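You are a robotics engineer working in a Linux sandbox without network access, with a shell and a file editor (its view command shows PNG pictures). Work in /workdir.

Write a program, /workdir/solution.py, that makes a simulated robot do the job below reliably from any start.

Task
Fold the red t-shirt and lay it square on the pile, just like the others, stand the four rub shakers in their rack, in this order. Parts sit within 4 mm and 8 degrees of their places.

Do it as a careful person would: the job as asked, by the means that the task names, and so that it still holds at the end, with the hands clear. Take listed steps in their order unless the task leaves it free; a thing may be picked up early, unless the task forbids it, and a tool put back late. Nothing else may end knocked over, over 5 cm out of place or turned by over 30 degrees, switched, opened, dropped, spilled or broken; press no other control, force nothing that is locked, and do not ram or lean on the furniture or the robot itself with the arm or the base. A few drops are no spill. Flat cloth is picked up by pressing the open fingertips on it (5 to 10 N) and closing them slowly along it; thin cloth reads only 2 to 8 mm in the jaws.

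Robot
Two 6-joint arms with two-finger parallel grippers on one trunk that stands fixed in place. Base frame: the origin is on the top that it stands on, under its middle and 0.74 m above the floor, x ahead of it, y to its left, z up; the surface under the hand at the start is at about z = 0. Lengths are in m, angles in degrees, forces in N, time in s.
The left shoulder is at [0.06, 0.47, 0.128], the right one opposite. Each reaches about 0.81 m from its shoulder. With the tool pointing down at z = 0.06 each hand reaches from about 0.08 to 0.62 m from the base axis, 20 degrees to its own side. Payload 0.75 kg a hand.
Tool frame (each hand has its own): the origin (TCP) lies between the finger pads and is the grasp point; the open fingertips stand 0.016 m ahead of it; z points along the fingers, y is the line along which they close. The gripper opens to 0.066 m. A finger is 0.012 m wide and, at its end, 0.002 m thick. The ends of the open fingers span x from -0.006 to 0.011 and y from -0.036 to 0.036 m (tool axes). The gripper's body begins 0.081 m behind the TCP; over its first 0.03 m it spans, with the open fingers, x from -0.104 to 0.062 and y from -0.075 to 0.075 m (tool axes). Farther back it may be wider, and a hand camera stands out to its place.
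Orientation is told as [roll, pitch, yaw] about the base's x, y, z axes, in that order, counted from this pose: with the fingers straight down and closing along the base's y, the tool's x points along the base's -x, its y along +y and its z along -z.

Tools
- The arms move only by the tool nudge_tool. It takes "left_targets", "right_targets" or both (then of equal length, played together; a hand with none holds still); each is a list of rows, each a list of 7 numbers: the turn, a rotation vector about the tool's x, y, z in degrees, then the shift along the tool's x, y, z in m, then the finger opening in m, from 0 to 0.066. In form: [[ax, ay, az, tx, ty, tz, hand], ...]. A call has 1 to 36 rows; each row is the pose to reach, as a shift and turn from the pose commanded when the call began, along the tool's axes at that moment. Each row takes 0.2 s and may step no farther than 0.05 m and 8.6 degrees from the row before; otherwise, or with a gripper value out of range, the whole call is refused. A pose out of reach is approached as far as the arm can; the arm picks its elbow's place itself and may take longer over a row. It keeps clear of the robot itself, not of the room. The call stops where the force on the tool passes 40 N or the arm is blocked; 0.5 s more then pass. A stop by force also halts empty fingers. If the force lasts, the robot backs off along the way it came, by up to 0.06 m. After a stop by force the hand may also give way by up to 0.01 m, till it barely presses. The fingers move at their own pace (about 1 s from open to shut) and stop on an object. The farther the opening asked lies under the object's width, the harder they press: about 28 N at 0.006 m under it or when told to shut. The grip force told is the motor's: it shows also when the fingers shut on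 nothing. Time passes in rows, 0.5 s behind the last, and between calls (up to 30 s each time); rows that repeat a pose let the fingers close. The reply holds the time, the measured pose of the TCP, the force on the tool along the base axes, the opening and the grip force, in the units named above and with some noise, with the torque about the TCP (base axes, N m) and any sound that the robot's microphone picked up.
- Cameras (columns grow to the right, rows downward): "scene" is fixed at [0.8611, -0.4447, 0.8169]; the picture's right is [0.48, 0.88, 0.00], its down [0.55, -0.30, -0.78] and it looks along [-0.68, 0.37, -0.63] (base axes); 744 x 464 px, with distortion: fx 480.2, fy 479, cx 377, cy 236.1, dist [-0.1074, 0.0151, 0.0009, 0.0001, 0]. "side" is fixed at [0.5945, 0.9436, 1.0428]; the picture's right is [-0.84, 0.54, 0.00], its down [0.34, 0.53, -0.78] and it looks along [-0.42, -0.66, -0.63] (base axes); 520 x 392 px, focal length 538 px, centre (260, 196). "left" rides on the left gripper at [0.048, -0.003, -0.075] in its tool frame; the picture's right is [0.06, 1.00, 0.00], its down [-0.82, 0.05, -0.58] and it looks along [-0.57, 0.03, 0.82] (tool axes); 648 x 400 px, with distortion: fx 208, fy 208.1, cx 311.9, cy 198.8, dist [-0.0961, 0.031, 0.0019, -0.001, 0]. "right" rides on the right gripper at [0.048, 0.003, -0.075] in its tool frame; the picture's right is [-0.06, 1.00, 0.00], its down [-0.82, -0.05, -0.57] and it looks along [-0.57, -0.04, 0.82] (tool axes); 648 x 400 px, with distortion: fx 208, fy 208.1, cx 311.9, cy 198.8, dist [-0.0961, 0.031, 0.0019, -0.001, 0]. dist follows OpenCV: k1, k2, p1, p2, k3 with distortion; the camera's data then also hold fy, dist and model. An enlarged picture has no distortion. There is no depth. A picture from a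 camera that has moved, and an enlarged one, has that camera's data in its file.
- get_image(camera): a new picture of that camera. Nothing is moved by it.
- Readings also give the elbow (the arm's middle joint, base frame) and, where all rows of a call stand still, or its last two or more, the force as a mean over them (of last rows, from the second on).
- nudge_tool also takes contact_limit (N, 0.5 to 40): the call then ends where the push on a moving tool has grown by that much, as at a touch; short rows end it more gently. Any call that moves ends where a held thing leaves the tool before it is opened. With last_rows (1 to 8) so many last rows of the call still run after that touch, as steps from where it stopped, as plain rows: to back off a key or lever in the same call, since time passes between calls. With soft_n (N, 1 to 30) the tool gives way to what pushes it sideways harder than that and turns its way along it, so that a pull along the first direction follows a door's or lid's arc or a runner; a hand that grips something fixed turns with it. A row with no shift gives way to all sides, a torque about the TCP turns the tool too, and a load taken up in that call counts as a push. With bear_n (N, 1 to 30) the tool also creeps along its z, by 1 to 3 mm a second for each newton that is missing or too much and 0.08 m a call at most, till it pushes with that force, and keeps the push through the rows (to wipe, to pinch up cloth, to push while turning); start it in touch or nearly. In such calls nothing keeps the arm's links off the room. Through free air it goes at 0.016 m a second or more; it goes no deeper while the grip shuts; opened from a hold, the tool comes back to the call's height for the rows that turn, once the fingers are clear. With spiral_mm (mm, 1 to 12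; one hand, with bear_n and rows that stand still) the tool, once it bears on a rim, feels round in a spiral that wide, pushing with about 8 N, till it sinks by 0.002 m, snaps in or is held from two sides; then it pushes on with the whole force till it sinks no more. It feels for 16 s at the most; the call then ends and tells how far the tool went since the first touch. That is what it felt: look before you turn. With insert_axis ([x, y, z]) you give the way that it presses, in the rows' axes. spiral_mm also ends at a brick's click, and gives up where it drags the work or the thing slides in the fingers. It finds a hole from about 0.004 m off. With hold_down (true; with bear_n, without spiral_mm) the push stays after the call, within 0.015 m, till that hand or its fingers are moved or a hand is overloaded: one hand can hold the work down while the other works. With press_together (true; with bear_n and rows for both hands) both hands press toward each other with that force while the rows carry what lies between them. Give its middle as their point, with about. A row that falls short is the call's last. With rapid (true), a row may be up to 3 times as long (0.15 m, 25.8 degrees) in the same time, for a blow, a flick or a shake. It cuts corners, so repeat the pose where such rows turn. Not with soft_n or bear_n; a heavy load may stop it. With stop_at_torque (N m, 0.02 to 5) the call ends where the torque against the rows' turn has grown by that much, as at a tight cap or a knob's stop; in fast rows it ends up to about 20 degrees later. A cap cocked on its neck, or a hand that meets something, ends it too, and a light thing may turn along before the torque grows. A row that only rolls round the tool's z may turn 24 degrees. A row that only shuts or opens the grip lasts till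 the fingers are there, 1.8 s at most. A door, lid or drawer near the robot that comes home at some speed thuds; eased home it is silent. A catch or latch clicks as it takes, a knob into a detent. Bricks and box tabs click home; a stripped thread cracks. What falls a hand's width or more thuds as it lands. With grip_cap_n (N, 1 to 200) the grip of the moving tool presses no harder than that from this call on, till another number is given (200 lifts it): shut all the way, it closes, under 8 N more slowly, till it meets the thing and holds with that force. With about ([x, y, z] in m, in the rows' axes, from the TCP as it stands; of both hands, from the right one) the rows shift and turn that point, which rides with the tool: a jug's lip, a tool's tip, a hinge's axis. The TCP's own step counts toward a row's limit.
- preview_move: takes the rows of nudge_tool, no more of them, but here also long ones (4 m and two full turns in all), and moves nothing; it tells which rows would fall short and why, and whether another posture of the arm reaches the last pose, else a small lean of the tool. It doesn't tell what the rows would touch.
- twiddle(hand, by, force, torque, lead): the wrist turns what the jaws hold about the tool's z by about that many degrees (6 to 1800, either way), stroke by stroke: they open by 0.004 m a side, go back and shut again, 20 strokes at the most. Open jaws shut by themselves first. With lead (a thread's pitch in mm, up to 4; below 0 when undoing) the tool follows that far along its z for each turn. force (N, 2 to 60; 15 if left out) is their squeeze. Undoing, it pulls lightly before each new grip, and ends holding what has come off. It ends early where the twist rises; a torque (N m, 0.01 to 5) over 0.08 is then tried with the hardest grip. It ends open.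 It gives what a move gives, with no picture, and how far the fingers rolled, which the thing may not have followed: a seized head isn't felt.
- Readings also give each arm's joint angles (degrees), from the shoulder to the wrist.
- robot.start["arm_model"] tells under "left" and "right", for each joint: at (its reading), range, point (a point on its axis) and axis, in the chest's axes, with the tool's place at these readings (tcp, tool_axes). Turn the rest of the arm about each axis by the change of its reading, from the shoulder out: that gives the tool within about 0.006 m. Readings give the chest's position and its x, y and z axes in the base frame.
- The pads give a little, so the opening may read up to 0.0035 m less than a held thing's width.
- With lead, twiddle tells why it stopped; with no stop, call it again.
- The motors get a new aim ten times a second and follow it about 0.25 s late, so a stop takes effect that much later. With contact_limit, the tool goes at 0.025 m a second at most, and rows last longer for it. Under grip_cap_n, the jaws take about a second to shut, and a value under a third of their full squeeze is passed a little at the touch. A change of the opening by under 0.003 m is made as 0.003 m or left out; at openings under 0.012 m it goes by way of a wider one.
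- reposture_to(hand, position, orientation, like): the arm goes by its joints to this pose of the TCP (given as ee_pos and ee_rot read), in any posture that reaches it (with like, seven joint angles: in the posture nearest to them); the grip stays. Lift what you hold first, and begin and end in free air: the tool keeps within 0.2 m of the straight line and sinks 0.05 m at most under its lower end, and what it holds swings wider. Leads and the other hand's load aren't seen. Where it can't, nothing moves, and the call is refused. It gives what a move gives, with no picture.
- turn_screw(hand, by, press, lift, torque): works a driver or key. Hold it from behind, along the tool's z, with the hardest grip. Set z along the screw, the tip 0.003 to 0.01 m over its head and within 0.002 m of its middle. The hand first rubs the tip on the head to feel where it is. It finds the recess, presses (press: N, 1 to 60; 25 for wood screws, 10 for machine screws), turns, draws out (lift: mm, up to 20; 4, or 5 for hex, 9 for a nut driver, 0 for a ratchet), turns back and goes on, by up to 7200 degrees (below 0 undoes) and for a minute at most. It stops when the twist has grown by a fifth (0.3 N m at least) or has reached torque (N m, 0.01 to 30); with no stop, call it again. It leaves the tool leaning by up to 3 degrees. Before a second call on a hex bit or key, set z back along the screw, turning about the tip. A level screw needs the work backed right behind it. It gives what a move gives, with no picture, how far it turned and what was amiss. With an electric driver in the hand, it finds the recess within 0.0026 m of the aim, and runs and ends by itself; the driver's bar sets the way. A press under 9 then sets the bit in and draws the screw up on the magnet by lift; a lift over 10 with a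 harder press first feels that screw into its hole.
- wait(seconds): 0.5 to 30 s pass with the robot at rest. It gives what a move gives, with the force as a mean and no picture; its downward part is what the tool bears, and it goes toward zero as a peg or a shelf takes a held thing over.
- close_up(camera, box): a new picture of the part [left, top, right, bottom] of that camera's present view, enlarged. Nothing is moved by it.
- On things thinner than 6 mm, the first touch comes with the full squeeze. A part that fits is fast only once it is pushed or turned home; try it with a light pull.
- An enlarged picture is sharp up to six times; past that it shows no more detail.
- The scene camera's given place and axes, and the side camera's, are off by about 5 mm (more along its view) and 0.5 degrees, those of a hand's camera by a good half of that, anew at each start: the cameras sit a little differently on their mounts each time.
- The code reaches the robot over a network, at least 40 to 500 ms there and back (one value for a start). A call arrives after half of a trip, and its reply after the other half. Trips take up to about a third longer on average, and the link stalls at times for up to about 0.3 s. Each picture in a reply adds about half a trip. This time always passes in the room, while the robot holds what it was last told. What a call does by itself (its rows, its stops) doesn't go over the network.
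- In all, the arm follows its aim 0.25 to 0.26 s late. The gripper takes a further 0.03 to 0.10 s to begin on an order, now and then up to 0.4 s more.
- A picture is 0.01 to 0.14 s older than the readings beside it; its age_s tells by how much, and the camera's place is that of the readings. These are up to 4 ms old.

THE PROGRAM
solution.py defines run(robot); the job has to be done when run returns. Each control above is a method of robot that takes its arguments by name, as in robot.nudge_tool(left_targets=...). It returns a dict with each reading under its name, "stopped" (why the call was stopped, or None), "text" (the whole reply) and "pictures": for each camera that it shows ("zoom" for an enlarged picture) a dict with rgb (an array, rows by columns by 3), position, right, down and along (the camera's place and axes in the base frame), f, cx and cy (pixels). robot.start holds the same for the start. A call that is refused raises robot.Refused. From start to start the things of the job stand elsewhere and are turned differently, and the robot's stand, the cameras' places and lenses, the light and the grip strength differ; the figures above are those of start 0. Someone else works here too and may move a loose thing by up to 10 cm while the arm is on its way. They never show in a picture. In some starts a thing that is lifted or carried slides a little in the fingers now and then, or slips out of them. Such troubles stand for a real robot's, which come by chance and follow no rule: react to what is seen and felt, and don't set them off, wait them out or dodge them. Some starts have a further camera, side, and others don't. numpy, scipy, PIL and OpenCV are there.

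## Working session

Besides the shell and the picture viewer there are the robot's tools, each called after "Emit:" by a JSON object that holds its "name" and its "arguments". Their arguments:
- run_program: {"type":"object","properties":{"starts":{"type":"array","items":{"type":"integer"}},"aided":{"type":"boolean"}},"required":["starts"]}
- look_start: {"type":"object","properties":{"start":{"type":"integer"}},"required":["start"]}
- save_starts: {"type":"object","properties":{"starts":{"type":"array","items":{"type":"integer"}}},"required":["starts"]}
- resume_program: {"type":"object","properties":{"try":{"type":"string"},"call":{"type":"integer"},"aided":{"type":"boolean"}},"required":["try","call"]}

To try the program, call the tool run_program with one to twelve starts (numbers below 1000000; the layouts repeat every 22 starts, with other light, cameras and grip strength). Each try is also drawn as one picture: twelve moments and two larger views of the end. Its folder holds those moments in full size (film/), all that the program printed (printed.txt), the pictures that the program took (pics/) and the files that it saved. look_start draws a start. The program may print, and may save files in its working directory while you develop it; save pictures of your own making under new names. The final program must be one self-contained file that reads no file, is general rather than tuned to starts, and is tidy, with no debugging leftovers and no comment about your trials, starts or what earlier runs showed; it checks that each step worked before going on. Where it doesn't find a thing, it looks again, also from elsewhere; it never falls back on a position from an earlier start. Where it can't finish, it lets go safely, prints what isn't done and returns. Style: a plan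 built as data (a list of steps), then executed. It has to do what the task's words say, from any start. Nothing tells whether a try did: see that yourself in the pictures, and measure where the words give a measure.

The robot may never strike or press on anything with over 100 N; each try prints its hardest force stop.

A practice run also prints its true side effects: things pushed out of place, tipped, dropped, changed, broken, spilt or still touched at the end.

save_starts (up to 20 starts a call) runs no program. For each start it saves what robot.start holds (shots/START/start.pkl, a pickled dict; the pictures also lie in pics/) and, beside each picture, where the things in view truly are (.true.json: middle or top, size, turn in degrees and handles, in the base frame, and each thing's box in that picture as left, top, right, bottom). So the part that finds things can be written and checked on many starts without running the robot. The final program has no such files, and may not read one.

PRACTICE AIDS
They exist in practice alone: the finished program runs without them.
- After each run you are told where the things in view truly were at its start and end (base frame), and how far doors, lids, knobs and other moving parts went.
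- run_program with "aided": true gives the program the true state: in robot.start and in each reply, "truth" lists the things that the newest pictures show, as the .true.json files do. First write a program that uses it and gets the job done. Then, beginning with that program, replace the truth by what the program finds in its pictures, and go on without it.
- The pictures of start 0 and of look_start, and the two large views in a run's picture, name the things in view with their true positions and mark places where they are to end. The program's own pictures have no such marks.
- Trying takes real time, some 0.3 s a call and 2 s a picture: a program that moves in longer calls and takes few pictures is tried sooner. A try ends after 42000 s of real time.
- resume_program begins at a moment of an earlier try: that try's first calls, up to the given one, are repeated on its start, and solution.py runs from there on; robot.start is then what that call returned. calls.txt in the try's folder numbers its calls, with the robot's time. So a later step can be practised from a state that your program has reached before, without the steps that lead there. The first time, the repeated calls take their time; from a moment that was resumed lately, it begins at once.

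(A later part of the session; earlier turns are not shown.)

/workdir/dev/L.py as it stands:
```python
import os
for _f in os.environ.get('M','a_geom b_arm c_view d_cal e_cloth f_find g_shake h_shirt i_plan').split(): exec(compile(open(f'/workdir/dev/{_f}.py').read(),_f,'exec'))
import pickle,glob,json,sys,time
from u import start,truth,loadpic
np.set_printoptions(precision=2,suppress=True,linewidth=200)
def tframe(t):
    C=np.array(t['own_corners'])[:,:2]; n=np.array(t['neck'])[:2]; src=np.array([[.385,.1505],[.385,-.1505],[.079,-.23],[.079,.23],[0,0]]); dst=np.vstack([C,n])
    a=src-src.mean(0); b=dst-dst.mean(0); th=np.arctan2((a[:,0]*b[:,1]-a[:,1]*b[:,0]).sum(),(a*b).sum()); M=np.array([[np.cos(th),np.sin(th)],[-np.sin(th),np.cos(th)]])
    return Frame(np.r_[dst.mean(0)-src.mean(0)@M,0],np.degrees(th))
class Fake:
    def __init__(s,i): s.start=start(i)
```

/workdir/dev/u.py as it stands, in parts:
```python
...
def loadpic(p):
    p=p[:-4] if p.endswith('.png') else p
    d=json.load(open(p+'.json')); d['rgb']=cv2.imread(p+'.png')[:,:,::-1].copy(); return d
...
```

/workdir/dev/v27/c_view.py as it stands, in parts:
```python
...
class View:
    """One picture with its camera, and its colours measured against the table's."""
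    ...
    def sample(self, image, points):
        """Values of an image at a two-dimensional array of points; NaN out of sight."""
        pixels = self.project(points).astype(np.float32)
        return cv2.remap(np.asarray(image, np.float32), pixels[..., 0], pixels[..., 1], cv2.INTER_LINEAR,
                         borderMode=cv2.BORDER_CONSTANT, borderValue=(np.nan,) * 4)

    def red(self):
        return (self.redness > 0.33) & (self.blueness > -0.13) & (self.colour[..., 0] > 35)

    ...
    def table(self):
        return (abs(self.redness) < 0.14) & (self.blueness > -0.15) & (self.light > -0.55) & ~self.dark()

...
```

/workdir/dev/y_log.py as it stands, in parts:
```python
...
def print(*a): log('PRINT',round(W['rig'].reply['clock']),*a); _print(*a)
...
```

Emit:
{"name": "run_program", "arguments": {"starts": [64,65,66,67,68,69,70,71,72,73,74,75]}}

```text
start 64: the program ran to its end; ended at 664 s after 481 calls; force stops 0; side effects: none; picture: runs/027_start64/film.png
truly, at the start (base frame, m): red t-shirt middle [0.255, -0.05, 0.002], its own corners (two of the hem, then the upper outer ends) [[0.455, 0.108, 0.002], [0.465, -0.194, 0.003], [0.162, -0.284, 0.003], [0.146, 0.176, 0.003]], the middle of its top edge [0.075, -0.056, 0.002], 100% lying open; rub shaker middle [0.038, -0.332, 0.046], turned 63.0 degrees; rub shaker middle [0.073, -0.253, 0.046], turned -136.0 degrees; rub shaker middle [0.033, 0.16, 0.046], turned -104.0 degrees; rub shaker middle [0.069, 0.27, 0.046], turned -106.0 degrees; display rack middle [0.31, -0.395, 0.014], turned 90.0 degrees; folded red t-shirt middle [0.312, 0.296, 0.051], turned 92.0 degrees; folded red t-shirt middle [0.318, 0.295, 0.03], turned 93.0 degrees; folded red t-shirt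 middle [0.311, 0.302, 0.01], turned 91.0 degrees
truly, at the end (base frame, m): red t-shirt middle [0.304, 0.302, 0.073], its own corners (two of the hem, then the upper outer ends) [[0.233, 0.251, 0.069], [0.212, 0.3, 0.071], [0.281, 0.352, 0.07], [0.28, 0.31, 0.074]], the middle of its top edge [0.214, 0.283, 0.072], 29% lying open; rub shaker middle [0.349, -0.434, 0.058], turned -28.0 degrees; rub shaker middle [0.268, -0.434, 0.058], turned 147.0 degrees; rub shaker middle [0.349, -0.354, 0.058], turned -158.0 degrees; rub shaker middle [0.27, -0.352, 0.058], turned -112.0 degrees; display rack middle [0.309, -0.394, 0.014], turned 90.0 degrees; folded red t-shirt middle [0.301, 0.3, 0.051], turned 107.0 degrees; folded red t-shirt middle [0.307, 0.299, 0.03], turned 109.0 degrees; folded red t-shirt middle [0.302, 0.298, 0.01], turned 106.0 degrees
a shaker has slid in the fingers; taking it anew

start 65: the program ran to its end; ended at 565 s after 380 calls; force stops 0; side effects: none; picture: runs/027_start65/film.png
truly, at the start (base frame, m): red t-shirt middle [0.295, -0.048, 0.002], its own corners (two of the hem, then the upper outer ends) [[0.495, 0.109, 0.002], [0.505, -0.192, 0.002], [0.202, -0.282, 0.003], [0.186, 0.178, 0.003]], the middle of its top edge [0.115, -0.055, 0.002], 100% lying open; rub shaker middle [0.136, -0.321, 0.046], turned -69.0 degrees; rub shaker middle [0.248, -0.574, 0.046], turned -96.0 degrees; rub shaker middle [0.195, 0.406, 0.046], turned -167.0 degrees; rub shaker middle [0.097, 0.26, 0.046], turned -81.0 degrees; folded red t-shirt middle [0.363, 0.284, 0.051], turned 81.0 degrees; folded red t-shirt middle [0.37, 0.283, 0.03], turned 82.0 degrees; folded red t-shirt middle [0.365, 0.29, 0.01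], turned 80.0 degrees; display rack middle [0.36, -0.395, 0.014], turned 90.0 degrees
truly, at the end (base frame, m): red t-shirt middle [0.371, 0.296, 0.073], its own corners (two of the hem, then the upper outer ends) [[0.314, 0.247, 0.078], [0.299, 0.296, 0.074], [0.326, 0.288, 0.066], [0.324, 0.319, 0.074]], the middle of its top edge [0.27, 0.293, 0.063], 30% lying open; rub shaker middle [0.398, -0.436, 0.058], turned -121.0 degrees; rub shaker middle [0.319, -0.436, 0.058], turned -61.0 degrees; rub shaker middle [0.32, -0.357, 0.058], turned 93.0 degrees; rub shaker middle [0.399, -0.356, 0.058], turned -99.0 degrees; display rack middle [0.36, -0.396, 0.014], turned 90.0 degrees; folded red t-shirt middle [0.364, 0.294, 0.051], turned 95.0 degrees; folded red t-shirt middle [0.369, 0.292, 0.03], turned 96.0 degrees; folded red t-shirt middle [0.365, 0.294, 0.01], turned 94.0 degrees

start 66: the program ran to its end; ended at 593 s after 365 calls; force stops 0; side effects: none; picture: runs/027_start66/film.png
truly, at the start (base frame, m): red t-shirt middle [0.305, -0.05, 0.002], its own corners (two of the hem, then the upper outer ends) [[0.505, 0.108, 0.002], [0.515, -0.194, 0.003], [0.212, -0.284, 0.003], [0.196, 0.176, 0.003]], the middle of its top edge [0.125, -0.056, 0.002], 100% lying open; rub shaker middle [0.208, -0.424, 0.046], turned 27.0 degrees; rub shaker middle [0.227, -0.565, 0.046], turned 57.0 degrees; rub shaker middle [0.006, 0.283, 0.046], turned -51.0 degrees; rub shaker middle [0.117, 0.256, 0.046], turned -150.0 degrees; display rack middle [0.36, -0.395, 0.014], turned 90.0 degrees; folded red t-shirt middle [0.354, 0.302, 0.051], turned 73.0 degrees; folded red t-shirt middle [0.363, 0.301, 0.03], turned 74.0 degrees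; folded red t-shirt middle [0.359, 0.308, 0.01], turned 71.0 degrees
truly, at the end (base frame, m): red t-shirt middle [0.352, 0.298, 0.074], its own corners (two of the hem, then the upper outer ends) [[0.275, 0.274, 0.07], [0.262, 0.3, 0.072], [0.308, 0.281, 0.068], [0.311, 0.329, 0.075]], the middle of its top edge [0.259, 0.309, 0.075], 28% lying open; rub shaker middle [0.387, -0.438, 0.058], turned 18.0 degrees; rub shaker middle [0.308, -0.442, 0.058], turned 99.0 degrees; rub shaker middle [0.386, -0.358, 0.058], turned -45.0 degrees; rub shaker middle [0.304, -0.363, 0.058], turned 180.0 degrees; display rack middle [0.347, -0.4, 0.014], turned 92.0 degrees; folded red t-shirt middle [0.346, 0.305, 0.051], turned 86.0 degrees; folded red t-shirt middle [0.351, 0.305, 0.03], turned 88.0 degrees; folded red t-shirt middle [0.347, 0.308, 0.01], turned 86.0 degrees
a pinch got no hold of the cloth; looking again

start 67: the program ran to its end; ended at 564 s after 353 calls; force stops 0; side effects: none; picture: runs/027_start67/film.png
truly, at the start (base frame, m): red t-shirt middle [0.324, 0.044, 0.002], its own corners (two of the hem, then the upper outer ends) [[0.523, 0.202, 0.002], [0.535, -0.099, 0.003], [0.232, -0.19, 0.003], [0.214, 0.27, 0.003]], the middle of its top edge [0.144, 0.037, 0.002], 100% lying open; rub shaker middle [0.223, -0.269, 0.046], turned -161.0 degrees; rub shaker middle [0.029, -0.268, 0.046], turned 38.0 degrees; rub shaker middle [0.206, 0.423, 0.046], turned 98.0 degrees; rub shaker middle [0.054, 0.293, 0.046], turned -101.0 degrees; folded red t-shirt middle [0.391, 0.423, 0.051], turned 106.0 degrees; display rack middle [0.36, -0.295, 0.014], turned 90.0 degrees; folded red t-shirt middle [0.398, 0.421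, 0.03], turned 108.0 degrees; folded red t-shirt middle [0.39, 0.424, 0.01], turned 105.0 degrees
truly, at the end (base frame, m): red t-shirt middle [0.404, 0.435, 0.073], its own corners (two of the hem, then the upper outer ends) [[0.335, 0.395, 0.072], [0.341, 0.457, 0.069], [0.378, 0.468, 0.07], [0.342, 0.443, 0.077]], the middle of its top edge [0.303, 0.434, 0.063], 30% lying open; rub shaker middle [0.318, -0.334, 0.058], turned 178.0 degrees; rub shaker middle [0.397, -0.336, 0.058], turned -38.0 degrees; rub shaker middle [0.318, -0.255, 0.058], turned 51.0 degrees; rub shaker middle [0.397, -0.257, 0.058], turned -113.0 degrees; folded red t-shirt middle [0.395, 0.426, 0.051], turned 96.0 degrees; folded red t-shirt middle [0.4, 0.424, 0.03], turned 98.0 degrees; folded red t-shirt middle [0.393, 0.423, 0.01], turned 96.0 degrees; display rack middle [0.358, -0.296, 0.014], turned 89.0 degrees

start 68: the program ran to its end; ended at 641 s after 414 calls; force stops 0; side effects: none; picture: runs/027_start68/film.png
truly, at the start (base frame, m): red t-shirt middle [0.305, -0.05, 0.002], its own corners (two of the hem, then the upper outer ends) [[0.505, 0.108, 0.002], [0.515, -0.194, 0.003], [0.212, -0.284, 0.003], [0.196, 0.176, 0.003]], the middle of its top edge [0.125, -0.056, 0.002], 100% lying open; rub shaker middle [0.198, -0.482, 0.046], turned -76.0 degrees; rub shaker middle [0.199, -0.374, 0.046], turned -17.0 degrees; rub shaker middle [0.111, 0.206, 0.046], turned -147.0 degrees; rub shaker middle [0.11, 0.336, 0.046], turned 127.0 degrees; display rack middle [0.36, -0.395, 0.014], turned 90.0 degrees; folded red t-shirt middle [0.39, 0.347, 0.051], turned 81.0 degrees; folded red t-shirt middle [0.396, 0.347, 0.03], turned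 82.0 degrees; folded red t-shirt middle [0.392, 0.353, 0.01], turned 79.0 degrees
truly, at the end (base frame, m): red t-shirt middle [0.421, 0.361, 0.073], its own corners (two of the hem, then the upper outer ends) [[0.339, 0.336, 0.071], [0.339, 0.393, 0.076], [0.387, 0.366, 0.066], [0.379, 0.377, 0.08]], the middle of its top edge [0.324, 0.354, 0.063], 29% lying open; rub shaker middle [0.398, -0.435, 0.058], turned -64.0 degrees; rub shaker middle [0.318, -0.434, 0.058], turned -42.0 degrees; rub shaker middle [0.319, -0.354, 0.058], turned 154.0 degrees; rub shaker middle [0.398, -0.354, 0.058], turned 174.0 degrees; folded red t-shirt middle [0.41, 0.358, 0.051], turned 94.0 degrees; display rack middle [0.359, -0.395, 0.014], turned 90.0 degrees; folded red t-shirt middle [0.415, 0.355, 0.03], turned 95.0 degrees; folded red t-shirt middle [0.408, 0.356, 0.01], turned 93.0 degrees
a shaker has slid in the fingers; taking it anew
a shaker has slid in the fingers; taking it anew

start 69: the program ran to its end; ended at 288 s after 246 calls; force stops 0; side effects: none; picture: runs/027_start69/film.png
truly, at the start (base frame, m): red t-shirt middle [0.296, -0.059, 0.002], its own corners (two of the hem, then the upper outer ends) [[0.496, 0.098, 0.002], [0.506, -0.203, 0.002], [0.203, -0.293, 0.003], [0.187, 0.167, 0.003]], the middle of its top edge [0.116, -0.066, 0.002], 100% lying open; rub shaker middle [0.199, -0.448, 0.046], turned -53.0 degrees; rub shaker middle [0.131, -0.28, 0.046], turned -46.0 degrees; rub shaker middle [0.215, 0.248, 0.046], turned 139.0 degrees; rub shaker middle [0.15, 0.346, 0.046], turned -175.0 degrees; display rack middle [0.36, -0.395, 0.014], turned 90.0 degrees; folded red t-shirt middle [0.394, 0.285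, 0.051], turned 104.0 degrees; folded red t-shirt middle [0.4, 0.283, 0.03], turned 105.0 degrees; folded red t-shirt middle [0.393, 0.287, 0.01], turned 103.0 degrees
truly, at the end (base frame, m): red t-shirt middle [0.304, -0.075, 0.005], its own corners (two of the hem, then the upper outer ends) [[0.499, -0.031, 0.024], [0.504, -0.193, 0.002], [0.196, -0.279, 0.002], [0.233, -0.089, 0.013]], the middle of its top edge [0.127, -0.046, 0.002], 78% lying open; rub shaker middle [0.199, -0.448, 0.046], turned -53.0 degrees; rub shaker middle [0.248, -0.527, 0.046], turned -134.0 degrees; rub shaker middle [0.249, 0.425, 0.046], turned 160.0 degrees; rub shaker middle [0.15, 0.346, 0.046], turned -175.0 degrees; display rack middle [0.36, -0.395, 0.014], turned 90.0 degrees; folded red t-shirt middle [0.394, 0.285, 0.051], turned 104.0 degrees; folded red t-shirt middle [0.4, 0.283, 0.03], turned 105.0 degrees; folded red t-shirt middle [0.393, 0.287, 0.01], turned 103.0 degrees
fold the shirt's right side in: the shirt or the pile has been moved
fold the shirt's right side in: the shirt or the pile has been moved
fold the shirt's right side in: the shirt or the pile has been moved
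fold the shirt's right side in: the shirt or the pile has been moved
fold the shirt's right side in: the shirt or the pile has been moved
fold the shirt's right side in: the shirt or the pile has been moved
fold the shirt's right side in: the shirt or the pile has been moved
Not done: fold the shirt's right side in
Not done: fold the shirt in half
Not done: turn the shirt round
Not done: slide the pile to the shirt
Not done: lay the shirt on the pile
Not done: push the pile back to its place
Not done: stand the shakers in the rack

start 70: the program ran to its end; ended at 573 s after 402 calls; force stops 0; side effects: none; picture: runs/027_start70/film.png
truly, at the start (base frame, m): red t-shirt middle [0.279, 0.039, 0.002], its own corners (two of the hem, then the upper outer ends) [[0.479, 0.196, 0.002], [0.489, -0.105, 0.002], [0.185, -0.194, 0.003], [0.171, 0.266, 0.003]], the middle of its top edge [0.099, 0.033, 0.002], 100% lying open; rub shaker middle [0.111, -0.325, 0.046], turned 63.0 degrees; rub shaker middle [0.219, -0.252, 0.046], turned -172.0 degrees; rub shaker middle [0.244, 0.577, 0.046], turned -36.0 degrees; rub shaker middle [0.191, 0.43, 0.046], turned -39.0 degrees; folded red t-shirt middle [0.368, 0.386, 0.051], turned 68.0 degrees; folded red t-shirt middle [0.377, 0.384, 0.03], turned 69.0 degrees; display rack middle [0.36, -0.295, 0.014], turned 90.0 degrees; folded red t-shirt middle [0.373, 0.392, 0.01], turned 67.0 degrees
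truly, at the end (base frame, m): red t-shirt middle [0.397, 0.381, 0.073], its own corners (two of the hem, then the upper outer ends) [[0.339, 0.371, 0.07], [0.333, 0.417, 0.071], [0.349, 0.372, 0.069], [0.374, 0.424, 0.074]], the middle of its top edge [0.299, 0.412, 0.063], 30% lying open; rub shaker middle [0.395, -0.334, 0.058], turned 38.0 degrees; rub shaker middle [0.315, -0.335, 0.058], turned 163.0 degrees; rub shaker middle [0.316, -0.255, 0.058], turned -163.0 degrees; rub shaker middle [0.395, -0.256, 0.058], turned -39.0 degrees; folded red t-shirt middle [0.391, 0.378, 0.051], turned 76.0 degrees; folded red t-shirt middle [0.398, 0.378, 0.03], turned 77.0 degrees; folded red t-shirt middle [0.393, 0.382, 0.01], turned 76.0 degrees; display rack middle [0.356, -0.295, 0.014], turned 90.0 degrees
a shaker has slid in the fingers; taking it anew

start 71: the program ran to its end; ended at 501 s after 369 calls; force stops 0; side effects: none; picture: runs/027_start71/film.png
truly, at the start (base frame, m): red t-shirt middle [0.315, 0.046, 0.002], its own corners (two of the hem, then the upper outer ends) [[0.517, 0.201, 0.002], [0.523, -0.1, 0.002], [0.219, -0.187, 0.003], [0.209, 0.274, 0.003]], the middle of its top edge [0.135, 0.042, 0.002], 100% lying open; rub shaker middle [0.155, -0.193, 0.046], turned 143.0 degrees; rub shaker middle [0.222, -0.395, 0.046], turned -79.0 degrees; rub shaker middle [0.045, 0.29, 0.046], turned -48.0 degrees; rub shaker middle [0.154, 0.329, 0.046], turned 112.0 degrees; display rack middle [0.36, -0.295, 0.014], turned 90.0 degrees; folded red t-shirt middle [0.392, 0.378, 0.051], turned 100.0 degrees; folded red t-shirt middle [0.398, 0.376, 0.03], turned 101.0 degrees; folded red t-shirt middle [0.391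, 0.38, 0.01], turned 98.0 degrees
truly, at the end (base frame, m): red t-shirt middle [0.406, 0.395, 0.074], its own corners (two of the hem, then the upper outer ends) [[0.335, 0.358, 0.073], [0.331, 0.398, 0.073], [0.408, 0.408, 0.066], [0.359, 0.411, 0.08]], the middle of its top edge [0.307, 0.381, 0.063], 28% lying open; rub shaker middle [0.316, -0.335, 0.058], turned 100.0 degrees; rub shaker middle [0.396, -0.335, 0.058], turned -79.0 degrees; rub shaker middle [0.397, -0.257, 0.058], turned -56.0 degrees; rub shaker middle [0.317, -0.255, 0.058], turned 62.0 degrees; folded red t-shirt middle [0.399, 0.385, 0.051], turned 103.0 degrees; folded red t-shirt middle [0.405, 0.383, 0.03], turned 104.0 degrees; folded red t-shirt middle [0.397, 0.384, 0.01], turned 102.0 degrees; display rack middle [0.358, -0.295, 0.014], turned 90.0 degrees

start 72: the program ran to its end; ended at 565 s after 391 calls; force stops 0; side effects: none; picture: runs/027_start72/film.png
truly, at the start (base frame, m): red t-shirt middle [0.305, 0.05, 0.002], its own corners (two of the hem, then the upper outer ends) [[0.505, 0.207, 0.002], [0.515, -0.094, 0.003], [0.212, -0.184, 0.003], [0.196, 0.276, 0.003]], the middle of its top edge [0.125, 0.043, 0.002], 100% lying open; rub shaker middle [0.351, -0.422, 0.046], turned 36.0 degrees; rub shaker middle [0.027, -0.323, 0.046], turned -27.0 degrees; rub shaker middle [0.209, 0.529, 0.046], turned 155.0 degrees; rub shaker middle [0.032, 0.225, 0.046], turned -40.0 degrees; display rack middle [0.36, -0.295, 0.014], turned 90.0 degrees; folded red t-shirt middle [0.389, 0.408, 0.051], turned 82.0 degrees; folded red t-shirt middle [0.396, 0.408, 0.03], turned 84.0 degrees; folded red t-shirt middle [0.391, 0.414, 0.01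], turned 81.0 degrees
truly, at the end (base frame, m): red t-shirt middle [0.414, 0.407, 0.073], its own corners (two of the hem, then the upper outer ends) [[0.336, 0.377, 0.075], [0.333, 0.44, 0.073], [0.383, 0.366, 0.07], [0.369, 0.423, 0.076]], the middle of its top edge [0.318, 0.404, 0.065], 29% lying open; rub shaker middle [0.317, -0.338, 0.058], turned 54.0 degrees; rub shaker middle [0.397, -0.336, 0.058], turned -106.0 degrees; rub shaker middle [0.397, -0.257, 0.058], turned 63.0 degrees; rub shaker middle [0.317, -0.257, 0.058], turned -42.0 degrees; folded red t-shirt middle [0.401, 0.41, 0.051], turned 95.0 degrees; folded red t-shirt middle [0.407, 0.406, 0.03], turned 97.0 degrees; folded red t-shirt middle [0.4, 0.409, 0.01], turned 95.0 degrees; display rack middle [0.358, -0.296, 0.014], turned 90.0 degrees

start 73: the program ran to its end; ended at 485 s after 362 calls; force stops 0; side effects: none; picture: runs/027_start73/film.png
truly, at the start (base frame, m): red t-shirt middle [0.319, -0.055, 0.002], its own corners (two of the hem, then the upper outer ends) [[0.52, 0.101, 0.002], [0.528, -0.2, 0.002], [0.224, -0.288, 0.003], [0.212, 0.172, 0.003]], the middle of its top edge [0.139, -0.06, 0.002], 100% lying open; rub shaker middle [0.066, -0.306, 0.046], turned -34.0 degrees; rub shaker middle [0.21, -0.403, 0.046], turned 54.0 degrees; rub shaker middle [0.054, 0.335, 0.046], turned 129.0 degrees; rub shaker middle [0.125, 0.191, 0.046], turned 137.0 degrees; display rack middle [0.36, -0.395, 0.014], turned 90.0 degrees; folded red t-shirt middle [0.39, 0.308, 0.051], turned 84.0 degrees; folded red t-shirt middle [0.396, 0.308, 0.03], turned 85.0 degrees; folded red t-shirt middle [0.391, 0.314, 0.01], turned 82.0 degrees
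truly, at the end (base frame, m): red t-shirt middle [0.415, 0.308, 0.072], its own corners (two of the hem, then the upper outer ends) [[0.34, 0.258, 0.071], [0.335, 0.322, 0.072], [0.368, 0.291, 0.066], [0.366, 0.32, 0.073]], the middle of its top edge [0.319, 0.299, 0.066], 30% lying open; rub shaker middle [0.4, -0.435, 0.058], turned -117.0 degrees; rub shaker middle [0.319, -0.435, 0.058], turned 38.0 degrees; rub shaker middle [0.32, -0.354, 0.058], turned -170.0 degrees; rub shaker middle [0.399, -0.354, 0.058], turned 117.0 degrees; display rack middle [0.36, -0.395, 0.014], turned 90.0 degrees; folded red t-shirt middle [0.405, 0.314, 0.051], turned 98.0 degrees; folded red t-shirt middle [0.41, 0.311, 0.03], turned 99.0 degrees; folded red t-shirt middle [0.403, 0.313, 0.01], turned 97.0 degrees

start 74: the program ran to its end; ended at 591 s after 392 calls; force stops 0; side effects: none; picture: runs/027_start74/film.png
truly, at the start (base frame, m): red t-shirt middle [0.305, -0.1, 0.002], its own corners (two of the hem, then the upper outer ends) [[0.505, 0.057, 0.002], [0.515, -0.244, 0.003], [0.212, -0.334, 0.003], [0.196, 0.126, 0.003]], the middle of its top edge [0.125, -0.107, 0.002], 100% lying open; rub shaker middle [0.234, -0.536, 0.046], turned -170.0 degrees; rub shaker middle [0.194, -0.377, 0.046], turned 82.0 degrees; rub shaker middle [0.047, 0.167, 0.046], turned -93.0 degrees; rub shaker middle [0.196, 0.349, 0.046], turned 159.0 degrees; display rack middle [0.36, -0.445, 0.014], turned 90.0 degrees; folded red t-shirt middle [0.391, 0.302, 0.051], turned 97.0 degrees; folded red t-shirt middle [0.397, 0.3, 0.03], turned 98.0 degrees; folded red t-shirt middle [0.39, 0.305, 0.01], turned 96.0 degrees
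truly, at the end (base frame, m): red t-shirt middle [0.402, 0.323, 0.073], its own corners (two of the hem, then the upper outer ends) [[0.337, 0.29, 0.076], [0.328, 0.336, 0.071], [0.344, 0.299, 0.069], [0.375, 0.352, 0.075]], the middle of its top edge [0.302, 0.312, 0.063], 29% lying open; rub shaker middle [0.399, -0.486, 0.058], turned -162.0 degrees; rub shaker middle [0.319, -0.486, 0.058], turned 44.0 degrees; rub shaker middle [0.399, -0.406, 0.058], turned -87.0 degrees; rub shaker middle [0.32, -0.404, 0.058], turned 97.0 degrees; display rack middle [0.36, -0.445, 0.014], turned 90.0 degrees; folded red t-shirt middle [0.391, 0.316, 0.051], turned 96.0 degrees; folded red t-shirt middle [0.396, 0.314, 0.03], turned 97.0 degrees; folded red t-shirt middle [0.39, 0.315, 0.01], turned 96.0 degrees

start 75: the program ran to its end; ended at 597 s after 442 calls; force stops 0; side effects: none; picture: runs/027_start75/film.png
truly, at the start (base frame, m): red t-shirt middle [0.287, 0.048, 0.002], its own corners (two of the hem, then the upper outer ends) [[0.484, 0.209, 0.002], [0.5, -0.091, 0.002], [0.199, -0.188, 0.003], [0.174, 0.272, 0.003]], the middle of its top edge [0.107, 0.038, 0.002], 100% lying open; rub shaker middle [0.239, -0.361, 0.046], turned 12.0 degrees; rub shaker middle [0.135, -0.26, 0.046], turned 161.0 degrees; rub shaker middle [0.024, 0.311, 0.046], turned 152.0 degrees; rub shaker middle [0.326, 0.245, 0.046], turned -52.0 degrees; display rack middle [0.36, -0.295, 0.014], turned 90.0 degrees; folded red t-shirt middle [0.394, 0.425, 0.051], turned 91.0 degrees; folded red t-shirt middle [0.399, 0.424, 0.03], turned 92.0 degrees; folded red t-shirt middle [0.393, 0.43, 0.01], turned 89.0 degrees
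truly, at the end (base frame, m): red t-shirt middle [0.406, 0.44, 0.074], its own corners (two of the hem, then the upper outer ends) [[0.355, 0.426, 0.077], [0.347, 0.444, 0.075], [0.378, 0.503, 0.074], [0.39, 0.411, 0.07]], the middle of its top edge [0.299, 0.444, 0.062], 31% lying open; rub shaker middle [0.316, -0.335, 0.058], turned 8.0 degrees; rub shaker middle [0.396, -0.335, 0.058], turned 113.0 degrees; rub shaker middle [0.395, -0.254, 0.058], turned -164.0 degrees; rub shaker middle [0.316, -0.256, 0.058], turned -88.0 degrees; folded red t-shirt middle [0.398, 0.435, 0.051], turned 98.0 degrees; folded red t-shirt middle [0.404, 0.433, 0.03], turned 99.0 degrees; folded red t-shirt middle [0.396, 0.434, 0.01], turned 97.0 degrees; display rack middle [0.357, -0.295, 0.014], turned 90.0 degrees
a pinch got no hold of the cloth; looking again
a pinch got no hold of the cloth; looking again
a shaker has slid in the fingers; taking it anew
a shaker has slid in the fingers; taking it anew
```

```bash
cd /workdir; ls runs/027_start69 runs/027_start69/pics | tail -90; tail -40 runs/027_start69/calls.txt | cut -c1-150
```

```text
199_scene.json
199_scene.png
200_side.json
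200_side.png
202_left.json
202_left.png
204_left.json
204_left.png
205_right.json
205_right.png
206_scene.json
206_scene.png
207_side.json
207_side.png
209_left.json
209_left.png
210_right.json
210_right.png
211_scene.json
211_scene.png
213_scene.json
213_scene.png
216_left.json
216_left.png
217_scene.json
217_scene.png
218_side.json
218_side.png
220_left.json
220_left.png
222_left.json
222_left.png
223_right.json
223_right.png
224_scene.json
224_scene.png
225_side.json
225_side.png
227_left.json
227_left.png
228_right.json
228_right.png
229_scene.json
229_scene.png
231_scene.json
231_scene.png
234_left.json
234_left.png
235_scene.json
235_scene.png
236_side.json
236_side.png
238_left.json
238_left.png
240_left.json
240_left.png
241_right.json
241_right.png
242_scene.json
242_scene.png
243_side.json
243_side.png
245_left.json
245_left.png
246_right.json
246_right.png
247_scene.json
247_scene.png
249_scene.json
249_scene.png
252_left.json
252_left.png
253_scene.json
253_scene.png
254_side.json
254_side.png
256_left.json
256_left.png
258_left.json
258_left.png
259_right.json
259_right.png
260_scene.json
260_scene.png
261_side.json
261_side.png
263_left.json
263_left.png
264_right.json
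264_right.png
207 246.0 s nudge_tool
208 246.1 s get_image
209 246.4 s get_image
210 246.7 s get_image
211 250.4 s nudge_tool
212 250.5 s get_image
213 254.2 s nudge_tool
214 256.1 s nudge_tool
215 256.3 s get_image
216 256.6 s get_image
217 256.8 s get_image
218 258.1 s nudge_tool
219 258.2 s get_image
220 262.3 s nudge_tool
221 262.5 s get_image
222 262.8 s get_image
223 263.0 s get_image
224 263.3 s get_image
225 265.0 s nudge_tool
226 265.2 s get_image
227 265.5 s get_image
228 265.8 s get_image
229 269.4 s nudge_tool
230 269.6 s get_image
231 273.3 s nudge_tool
232 275.2 s nudge_tool
233 275.4 s get_image
234 275.6 s get_image
235 275.9 s get_image
236 277.1 s nudge_tool
237 277.3 s get_image
238 281.4 s nudge_tool
239 281.6 s get_image
240 281.8 s get_image
241 282.1 s get_image
242 282.4 s get_image
243 284.2 s nudge_tool
244 284.3 s get_image
245 284.6 s get_image
246 288.3 s nudge_tool
```

Emit:
{"name": "save_starts", "arguments": {"starts": [64,65,66,67,68,69,70,71,72,73,74,75]}}

```text
shots/64: start.pkl, pics/000_scene.true.json, pics/000_right.true.json, pics/000_left.true.json, pics/000_side.true.json
shots/65: start.pkl, pics/000_scene.true.json, pics/000_right.true.json, pics/000_left.true.json, pics/000_side.true.json
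shots/66: start.pkl, pics/000_scene.true.json, pics/000_right.true.json, pics/000_left.true.json, pics/000_side.true.json
shots/67: start.pkl, pics/000_scene.true.json, pics/000_right.true.json, pics/000_left.true.json, pics/000_side.true.json
shots/68: start.pkl, pics/000_scene.true.json, pics/000_right.true.json, pics/000_left.true.json, pics/000_side.true.json
shots/69: start.pkl, pics/000_scene.true.json, pics/000_right.true.json, pics/000_left.true.json, pics/000_side.true.json
shots/70: start.pkl, pics/000_scene.true.json, pics/000_right.true.json, pics/000_left.true.json, pics/000_side.true.json
shots/71: start.pkl, pics/000_scene.true.json, pics/000_right.true.json, pics/000_left.true.json, pics/000_side.true.json
shots/72: start.pkl, pics/000_scene.true.json, pics/000_right.true.json, pics/000_left.true.json, pics/000_side.true.json
shots/73: start.pkl, pics/000_scene.true.json, pics/000_right.true.json, pics/000_left.true.json, pics/000_side.true.json
shots/74: start.pkl, pics/000_scene.true.json, pics/000_right.true.json, pics/000_left.true.json, pics/000_side.true.json
shots/75: start.pkl, pics/000_scene.true.json, pics/000_right.true.json, pics/000_left.true.json, pics/000_side.true.json
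```

```bash
cd /workdir/dev; cat lib0.py | head -60; cat u.py | head -60; cat neat.py
```

```text
import numpy as np, cv2, time
from scipy.spatial.transform import Rotation as Rot
np.set_printoptions(precision=4,suppress=True,linewidth=200)
R0=np.diag([-1.,1,-1])
BASE={'left':np.array([.06,.47,.128]),'right':np.array([.06,-.47,.128])}
def rpy(a): return Rot.from_euler('xyz',a,degrees=True).as_matrix()@R0
def torpy(R): return Rot.from_matrix(R@R0).as_euler('xyz',degrees=True)
def rv(v): return Rot.from_rotvec(v,degrees=True).as_matrix()
def down(yaw=0,lean=(0,0)):
    "lean: degrees the fingers point toward +x,+y"
    return rv([lean[1],-lean[0],0])@rv([0,0,yaw])@R0
def proj(c,P):
    P=np.asarray(P,float); R=np.array([c['right'],c['down'],c['along']]); q=(P-np.array(c['position']))@R.T
    z=np.maximum(q[...,2],1e-3); x=q[...,0]/z; y=q[...,1]/z
    if c.get('dist') is not None:
        k1,k2,p1,p2,k3=c['dist']; r=np.minimum(x*x+y*y,6); g=1+k1*r+k2*r*r+k3*r**3
        x,y=x*g+2*p1*x*y+p2*(r+2*x*x),y*g+p1*(r+2*y*y)+2*p2*x*y
    return np.stack([c['cx']+c['f']*x,c['cy']+c.get('fy',c['f'])*y],-1)
class Bot:
    def __init__(s,robot):
        s.r=robot; s.last=robot.start; s.cams=dict(robot.start.get('pictures',{})); s.C={}; s.g={}; s.t0=time.time(); s.truth=robot.start.get('truth')
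        if 'left_ee_pos' not in s.last: s.last=robot.wait(seconds=0.5)
        for c in ('scene','side'):
            if c not in s.cams: s.pic(c)
        for h in BASE: s.sync(h); s.g[h]=0.066 if s.last[h+'_gripper_force']<5 and s.last[h+'_gripper_width']>0.06 else (0 if s.last[h+'_gripper_force']>5 else s.last[h+'_gripper_width'])
    def pos(s,h): return np.array(s.last[h+'_ee_pos'])
    def rot(s,h): return rpy(s.last[h+'_ee_rot'])
    def sync(s,h): s.C[h]=(s.pos(h),s.rot(h))
    def pic(s,c):
        r=s.r.get_image(camera=c); s.cams[c]=r['pictures'][c]; s.truth=r.get('truth'); return s.cams[c]
    def zoom(s,c,P,rad):
        P=np.array(P,float); uv=proj(s.cams[c],P+rad*np.array([[1,0,0],[-1,0,0],[0,1,0],[0,-1,0],[0,0,.5],[0,0,-.3]]))
        H,W=s.cams[c]['rgb'].shape[:2]; a=np.maximum(uv.min(0),0); b=np.minimum(uv.max(0),[W,H])
        r=s.r.close_up(camera=c,box=[int(a[0]),int(a[1]),int(b[0]),int(b[1])]); s.truth=r.get('truth'); return r['pictures']['zoom']
    def shirt(s):
        for t in s.truth or []:
            if t['name']=='red t-shirt': return t
    def log(s,tag,hs=('left','right')):
        L=s.last
        print(f"[{L['clock']:.1f}s/{time.time()-s.t0:.0f}] {tag}", 'STOP '+str(L['stopped']) if L['stopped'] else '', *[f"\n    {h[0]} {L[h+'_ee_pos']} {L[h+'_ee_rot']} F{L[h+'_wrist_force']} w{L[h+'_gripper_width']} g{L[h+'_gripper_force']}" for h in hs],
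          *[f'\n    {k}: {v}' for k,v in L.items() if not k.startswith(('left_','right_','chest','left joints','right joints')) and k not in('stopped','text','clock','truth','pictures')])
    def move(s,tag='',step=0.04,sync=True,hold=0,kw={},**paths):
        "paths: hand -> list of (pos|None,R|None,grip|None); hands have equal numbers of waypoints"
        hs=list(paths); cur={h:(*s.C[h],s.g[h]) for h in hs}; seq={h:[] for h in hs}
        for i in range(len(paths[hs[0]])):
            nx={}; n=1
            for h in hs:
                w=list(paths[h][i])+[None]*2
                nx[h]=tuple(cur[h][k] if w[k] is None else (np.array(w[k],float) if k<2 else w[k]) for k in range(3))
                n=max(n,np.linalg.norm(nx[h][0]-cur[h][0])/step,np.degrees(Rot.from_matrix(cur[h][1].T@nx[h][1]).magnitude())/8)
            n=int(np.ceil(n-1e-9))
            for h in hs:
                d=Rot.from_matrix(cur[h][1].T@nx[h][1]).as_rotvec(degrees=True)
                for k in range(1,n+1):
                    f=k/n; seq[h].append((cur[h][0]+f*(nx[h][0]-cur[h][0]),cur[h][1]@rv(f*d),cur[h][2]+f*(nx[h][2]-cur[h][2])))
            cur=nx
        for h in hs: seq[h]+=[seq[h][-1]]*hold
        while seq[hs[0]]:
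            n=min(36,len(seq[hs[0]]))
            for h in hs:
import pickle,json,glob,os,numpy as np,cv2
from scipy.spatial.transform import Rotation as Rot
np.set_printoptions(precision=4,suppress=True,linewidth=200)
def start(i): return pickle.load(open(f'/workdir/shots/{i}/start.pkl','rb'))
def truth(i):
    th={}
    for f in glob.glob(f'/workdir/shots/{i}/pics/*.true.json'):
        for t in json.load(open(f))['things']: th[(t['name'],tuple(t['centre']))]=t
    return [th[k] for k in sorted(th)]
def loadpic(p):
    p=p[:-4] if p.endswith('.png') else p
    d=json.load(open(p+'.json')); d['rgb']=cv2.imread(p+'.png')[:,:,::-1].copy(); return d
def proj(c,P):
    P=np.asarray(P,float); R=np.array([c['right'],c['down'],c['along']]); q=(P-np.array(c['position']))@R.T
    z=np.maximum(q[...,2],1e-3); x=q[...,0]/z; y=q[...,1]/z
    if c.get('dist') is not None:
        k1,k2,p1,p2,k3=c['dist']; r=np.minimum(x*x+y*y,6); g=1+k1*r+k2*r*r+k3*r**3
        x,y=x*g+2*p1*x*y+p2*(r+2*x*x),y*g+p1*(r+2*y*y)+2*p2*x*y
    return np.stack([c['cx']+c['f']*x,c['cy']+c.get('fy',c['f'])*y],-1)
def top(c,z=0,x=(-0.1,0.6),y=(-0.7,0.7),res=0.001):
    X,Y=np.meshgrid(np.arange(x[0],x[1],res),np.arange(y[0],y[1],res),indexing='ij')
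    uv=proj(c,np.stack([X,Y,X*0+z],-1)).astype(np.float32)-0.5
    return cv2.remap(c['rgb'],uv[...,0],uv[...,1],cv2.INTER_LINEAR)
# usage: neat.py RUN n:x,y,yaw ...   (true end pose of the top slab)
from L import *
run=sys.argv[1]; tiles=[]
for a in sys.argv[2:]:
    n,p=a.split(':'); x,y,yaw=map(float,p.split(',')); F=Frame(np.array([x,y,0])/1000,yaw-90); d=f'/workdir/runs/{run}_start{n}'
    rig=Rig(Fake(int(n))); fs=[f for f in sorted(glob.glob(d+'/pics/*.png')) if '/000_' not in f]
    cam=lambda f:f.split('_')[-1][:-4]
    if os.path.exists(d+'/cal.pkl'):
        for h,e in pickle.load(open(d+'/cal.pkl','rb')).items(): rig.arms[h].error=e
    else:
        k=len(rig.fixed_cameras)+2; V=[View(loadpic(f),rig.arms.get(cam(f))) for f in fs[:k+12]]
        fr,fits=calibrate(list(rig.arms.values()),V[k:],spot(V[:k],View.red,PATTERN,CLOTH_HEIGHT)); del V
        pickle.dump({h:a.error for h,a in rig.arms.items()},open(d+'/cal.pkl','wb'))
    best=None
    for f in fs:
        if cam(f)!='left': continue
        j=json.load(open(f[:-4]+'.json')); P=np.array(j['position'])
        if abs(np.linalg.norm(P-F.point(-.02,0,.09))-.36)<.04 and gap(P,F.origin)<.2 and abs(wrap(bearing(j['right'])-F.yaw-90))<14: best=f
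    v=View(loadpic(best),rig.arms['left']); res=.00085; r=np.arange(-.136,.136,res); g=np.stack(np.meshgrid(r,r,indexing='ij'),-1)
    im=np.nan_to_num(v.sample(v.rgb,F.world(g,.07))).astype(np.uint8)[...,::-1].copy(); im=cv2.convertScaleAbs(im,alpha=1.35)
    m=np.nan_to_num(v.sample(v.cloth(),F.world(g,.07)))>.5; m=cv2.morphologyEx(m.astype(np.uint8),cv2.MORPH_OPEN,np.ones((5,5))); q=g[m>0]
    print(n,os.path.basename(best),'beyond slab (collar,right,fold,left) mm',(np.r_[-q.min(0),q.max(0)]*1000-[99.5,90,99.5,90]).round())
    for e,c in ((0,(0,255,0)),(.015,(0,255,255)),(.025,(255,255,0))):
        cv2.rectangle(im,*[(int((s*(.09+e)+.136)/res),int((s*(.0995+e)+.136)/res)) for s in(-1,1)],c,1)
    cv2.putText(im,n,(2,14),0,.5,(0,0,0),1); tiles.append(im)
while len(tiles)%4: tiles.append(tiles[0]*0)
cv2.imwrite('/tmp/a.png',np.vstack([np.hstack(tiles[i:i+4]) for i in range(0,len(tiles),4)]))
```

```bash
cd /workdir/dev; cat L.py; cat > t34.py <<'EOF'
from L import *
d='/workdir/runs/027_start69/pics/'
a,b=View(loadpic(d+'247_scene.png')),View(loadpic(d+'249_scene.png'))
c1=a.red()&b.table(); c2=a.table()&b.red()
ch=cv2.erode((c1|c2).astype(np.uint8),np.ones((3,3)))
print(ch.sum(),a.red().sum(),b.red().sum())
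A,B=a.rgb[...,::-1].copy(),b.rgb[...,::-1].copy()
C=B.copy(); C[c1]=(0,255,0); C[c2]=(255,0,0)
cv2.imwrite('/tmp/a.png',np.vstack([np.hstack([A,B]),np.hstack([C,cv2.cvtColor(b.table().astype(np.uint8)*255,cv2.COLOR_GRAY2BGR)])]))
EOF
python3 -W ignore t34.py
```

```text
import os
for _f in os.environ.get('M','a_geom b_arm c_view d_cal e_cloth f_find g_shake h_shirt i_plan').split(): exec(compile(open(f'/workdir/dev/{_f}.py').read(),_f,'exec'))
import pickle,glob,json,sys,time
from u import start,truth,loadpic
np.set_printoptions(precision=2,suppress=True,linewidth=200)
def tframe(t):
    C=np.array(t['own_corners'])[:,:2]; n=np.array(t['neck'])[:2]; src=np.array([[.385,.1505],[.385,-.1505],[.079,-.23],[.079,.23],[0,0]]); dst=np.vstack([C,n])
    a=src-src.mean(0); b=dst-dst.mean(0); th=np.arctan2((a[:,0]*b[:,1]-a[:,1]*b[:,0]).sum(),(a*b).sum()); M=np.array([[np.cos(th),np.sin(th)],[-np.sin(th),np.cos(th)]])
    return Frame(np.r_[dst.mean(0)-src.mean(0)@M,0],np.degrees(th))
class Fake:
    def __init__(s,i): s.start=start(i)
498 13160 11120
```

View /tmp/a.png

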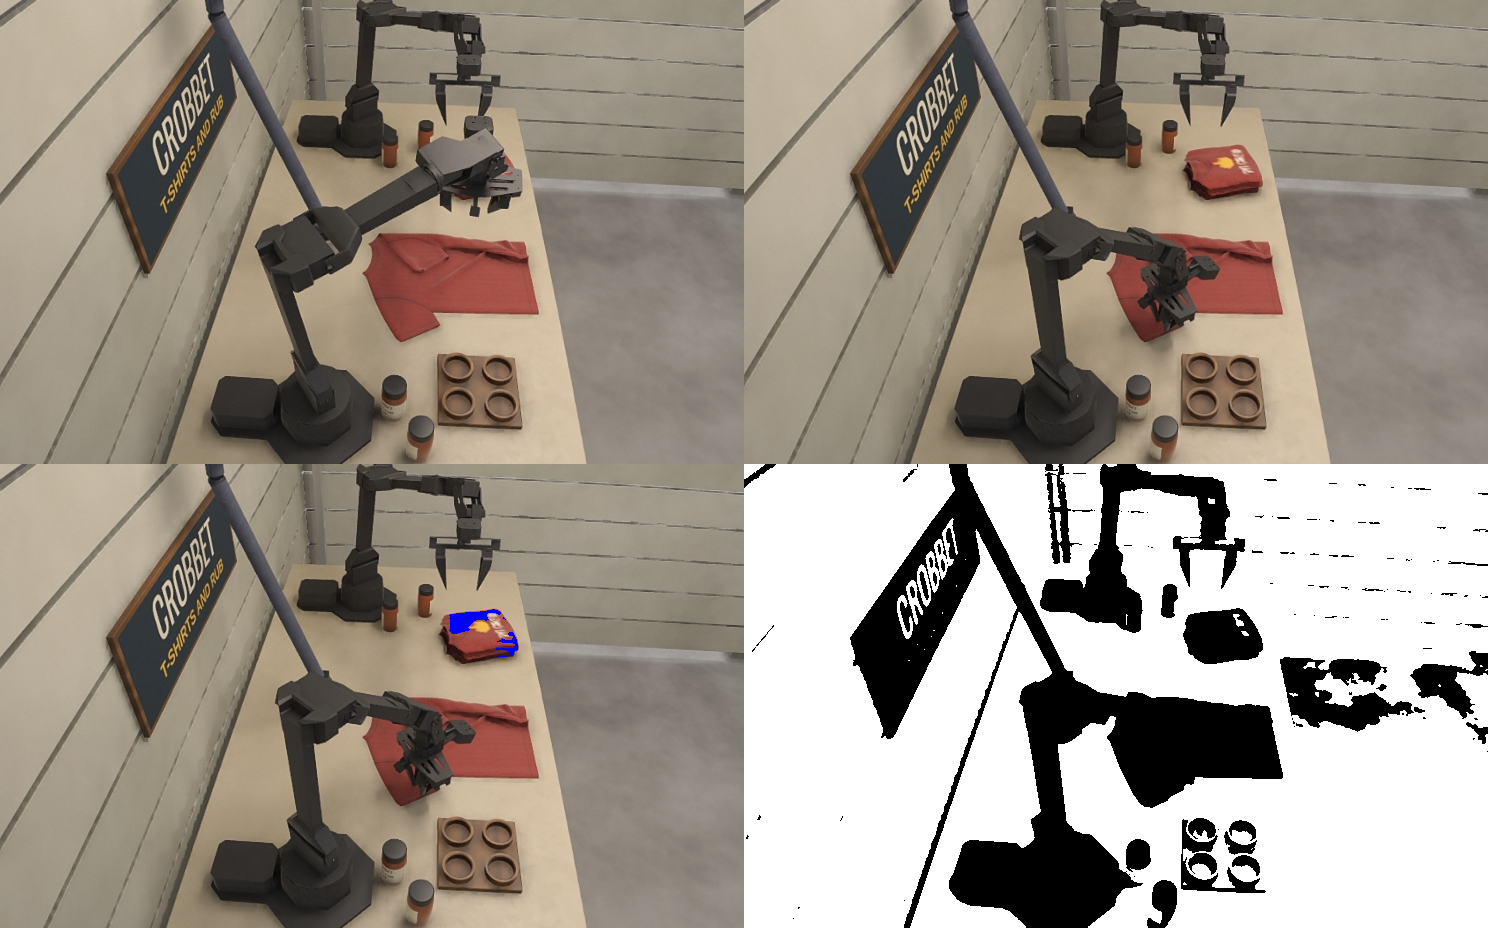

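```bash
cd /workdir/dev; cat > t35.py <<'EOF'
from L import *
out=[]
for d in sorted(glob.glob('/workdir/runs/02[247]_start*')):
    fs=sorted(f for f in glob.glob(d+'/pics/*.png') if '/000_' not in f)
    num=lambda f:int(os.path.basename(f).split('_')[0]); rows=[]
    for f,g in zip(fs,fs[1:]):
        if f.endswith('scene.png') and g.endswith('scene.png') and 2<=num(g)-num(f)<=3:
            a,b=View(loadpic(f)),View(loadpic(g)); r=[]
            lim=0.03*a.red().sum()+20
            for bare in (lambda v:v.table(), lambda v:v.table()&(v.blueness<0.08)):
                ch=(a.red()&bare(b))|(bare(a)&b.red()); r.append(cv2.erode(ch.astype(np.uint8),np.ones((3,3))).sum()/lim)
            g_=np.stack(np.meshgrid(np.arange(.15,.45,.01),np.arange(-.3,.3,.01),[0.]),-1)[:,:,0]
            t=a.sample(a.table(),g_)>.99; keep=(a.sample(a.blueness,g_)[t]<0.08).mean()
            rows.append((num(f),*r,keep))
    rows=np.array(rows); i,j=rows[:,1].argmax(),rows[:,2].argmax()
    print(d[-11:],len(rows),'old %.2f@%d new %.2f@%d keep %.2f'%(rows[i,1],rows[i,0],rows[j,2],rows[j,0],rows[:,3].min()),flush=True)
EOF
python3 -W ignore t35.py
```

```text
022_start40 12 old 0.00@134 new 0.00@134 keep 1.00
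022_start41 10 old 0.00@93 new 0.00@93 keep 1.00
022_start42 11 old 0.00@104 new 0.00@104 keep 1.00
022_start43 11 old 0.00@100 new 0.00@100 keep 1.00
022_start44 11 old 0.00@69 new 0.00@69 keep 1.00
022_start45 10 old 0.18@127 new 0.00@92 keep 1.00
022_start46 10 old 0.00@121 new 0.00@121 keep 1.00
022_start47 10 old 0.00@101 new 0.00@101 keep 1.00
022_start48 12 old 0.00@74 new 0.00@74 keep 0.99
022_start49 11 old 0.00@92 new 0.00@92 keep 1.00
022_start50 10 old 0.00@80 new 0.00@80 keep 1.00
022_start51 11 old 0.00@68 new 0.00@68 keep 1.00
024_start52 10 old 0.00@97 new 0.00@97 keep 1.00
024_start53 10 old 0.00@102 new 0.00@102 keep 1.00
024_start54 10 old 0.00@116 new 0.00@116 keep 1.00
024_start55 10 old 0.00@93 new 0.00@93 keep 1.00
024_start56 10 old 0.00@96 new 0.00@96 keep 1.00
024_start57 10 old 0.00@50 new 0.00@50 keep 1.00
024_start58 10 old 0.00@76 new 0.00@76 keep 1.00
024_start59 11 old 0.00@101 new 0.00@101 keep 1.00
024_start60 10 old 0.00@74 new 0.00@74 keep 1.00
024_start61 11 old 0.00@129 new 0.00@129 keep 1.00
024_start62 11 old 0.00@99 new 0.00@99 keep 1.00
024_start63 10 old 0.00@90 new 0.00@90 keep 1.00
027_start64 15 old 0.00@157 new 0.00@157 keep 1.00
027_start65 11 old 0.00@97 new 0.00@97 keep 1.00
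027_start66 12 old 0.00@69 new 0.00@69 keep 1.00
027_start67 10 old 0.00@70 new 0.00@70 keep 1.00
027_start68 11 old 0.00@74 new 0.00@74 keep 1.00
027_start69 9 old 1.20@247 new 0.00@104 keep 0.99
027_start70 12 old 0.00@72 new 0.00@72 keep 1.00
027_start71 10 old 0.00@91 new 0.00@91 keep 1.00
027_start72 11 old 0.00@81 new 0.00@81 keep 1.00
027_start73 10 old 0.00@71 new 0.00@71 keep 1.00
027_start74 12 old 0.00@102 new 0.00@102 keep 1.00
027_start75 13 old 0.00@96 new 0.00@96 keep 1.00
```

```bash
cd /workdir/dev; python3 -W ignore neat.py 027 64:301,300,107 65:364,294,95 66:346,305,86 67:395,426,96 68:410,358,94 70:391,378,76 71:399,385,103 72:401,410,95 73:405,314,98 74:391,316,96 75:398,435,98
```

```text
64 355_left.png beyond slab (collar,right,fold,left) mm [-9. 12.  3.  9.]
65 259_left.png beyond slab (collar,right,fold,left) mm [-0. -1.  7. 13.]
66 245_left.png beyond slab (collar,right,fold,left) mm [ 3. 10.  3.  2.]
67 229_left.png beyond slab (collar,right,fold,left) mm [ 7.  3.  3. 20.]
68 239_left.png beyond slab (collar,right,fold,left) mm [ 4.  5. -5.  5.]
70 244_left.png beyond slab (collar,right,fold,left) mm [11. -4. -4. 14.]
71 246_left.png beyond slab (collar,right,fold,left) mm [ 3. -4.  1. 10.]
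72 247_left.png beyond slab (collar,right,fold,left) mm [-0.  5. -2.  1.]
73 230_left.png beyond slab (collar,right,fold,left) mm [-1. 13.  2.  9.]
74 273_left.png beyond slab (collar,right,fold,left) mm [ 3. -8.  2. 16.]
75 293_left.png beyond slab (collar,right,fold,left) mm [23. -2. -6. 15.]
```

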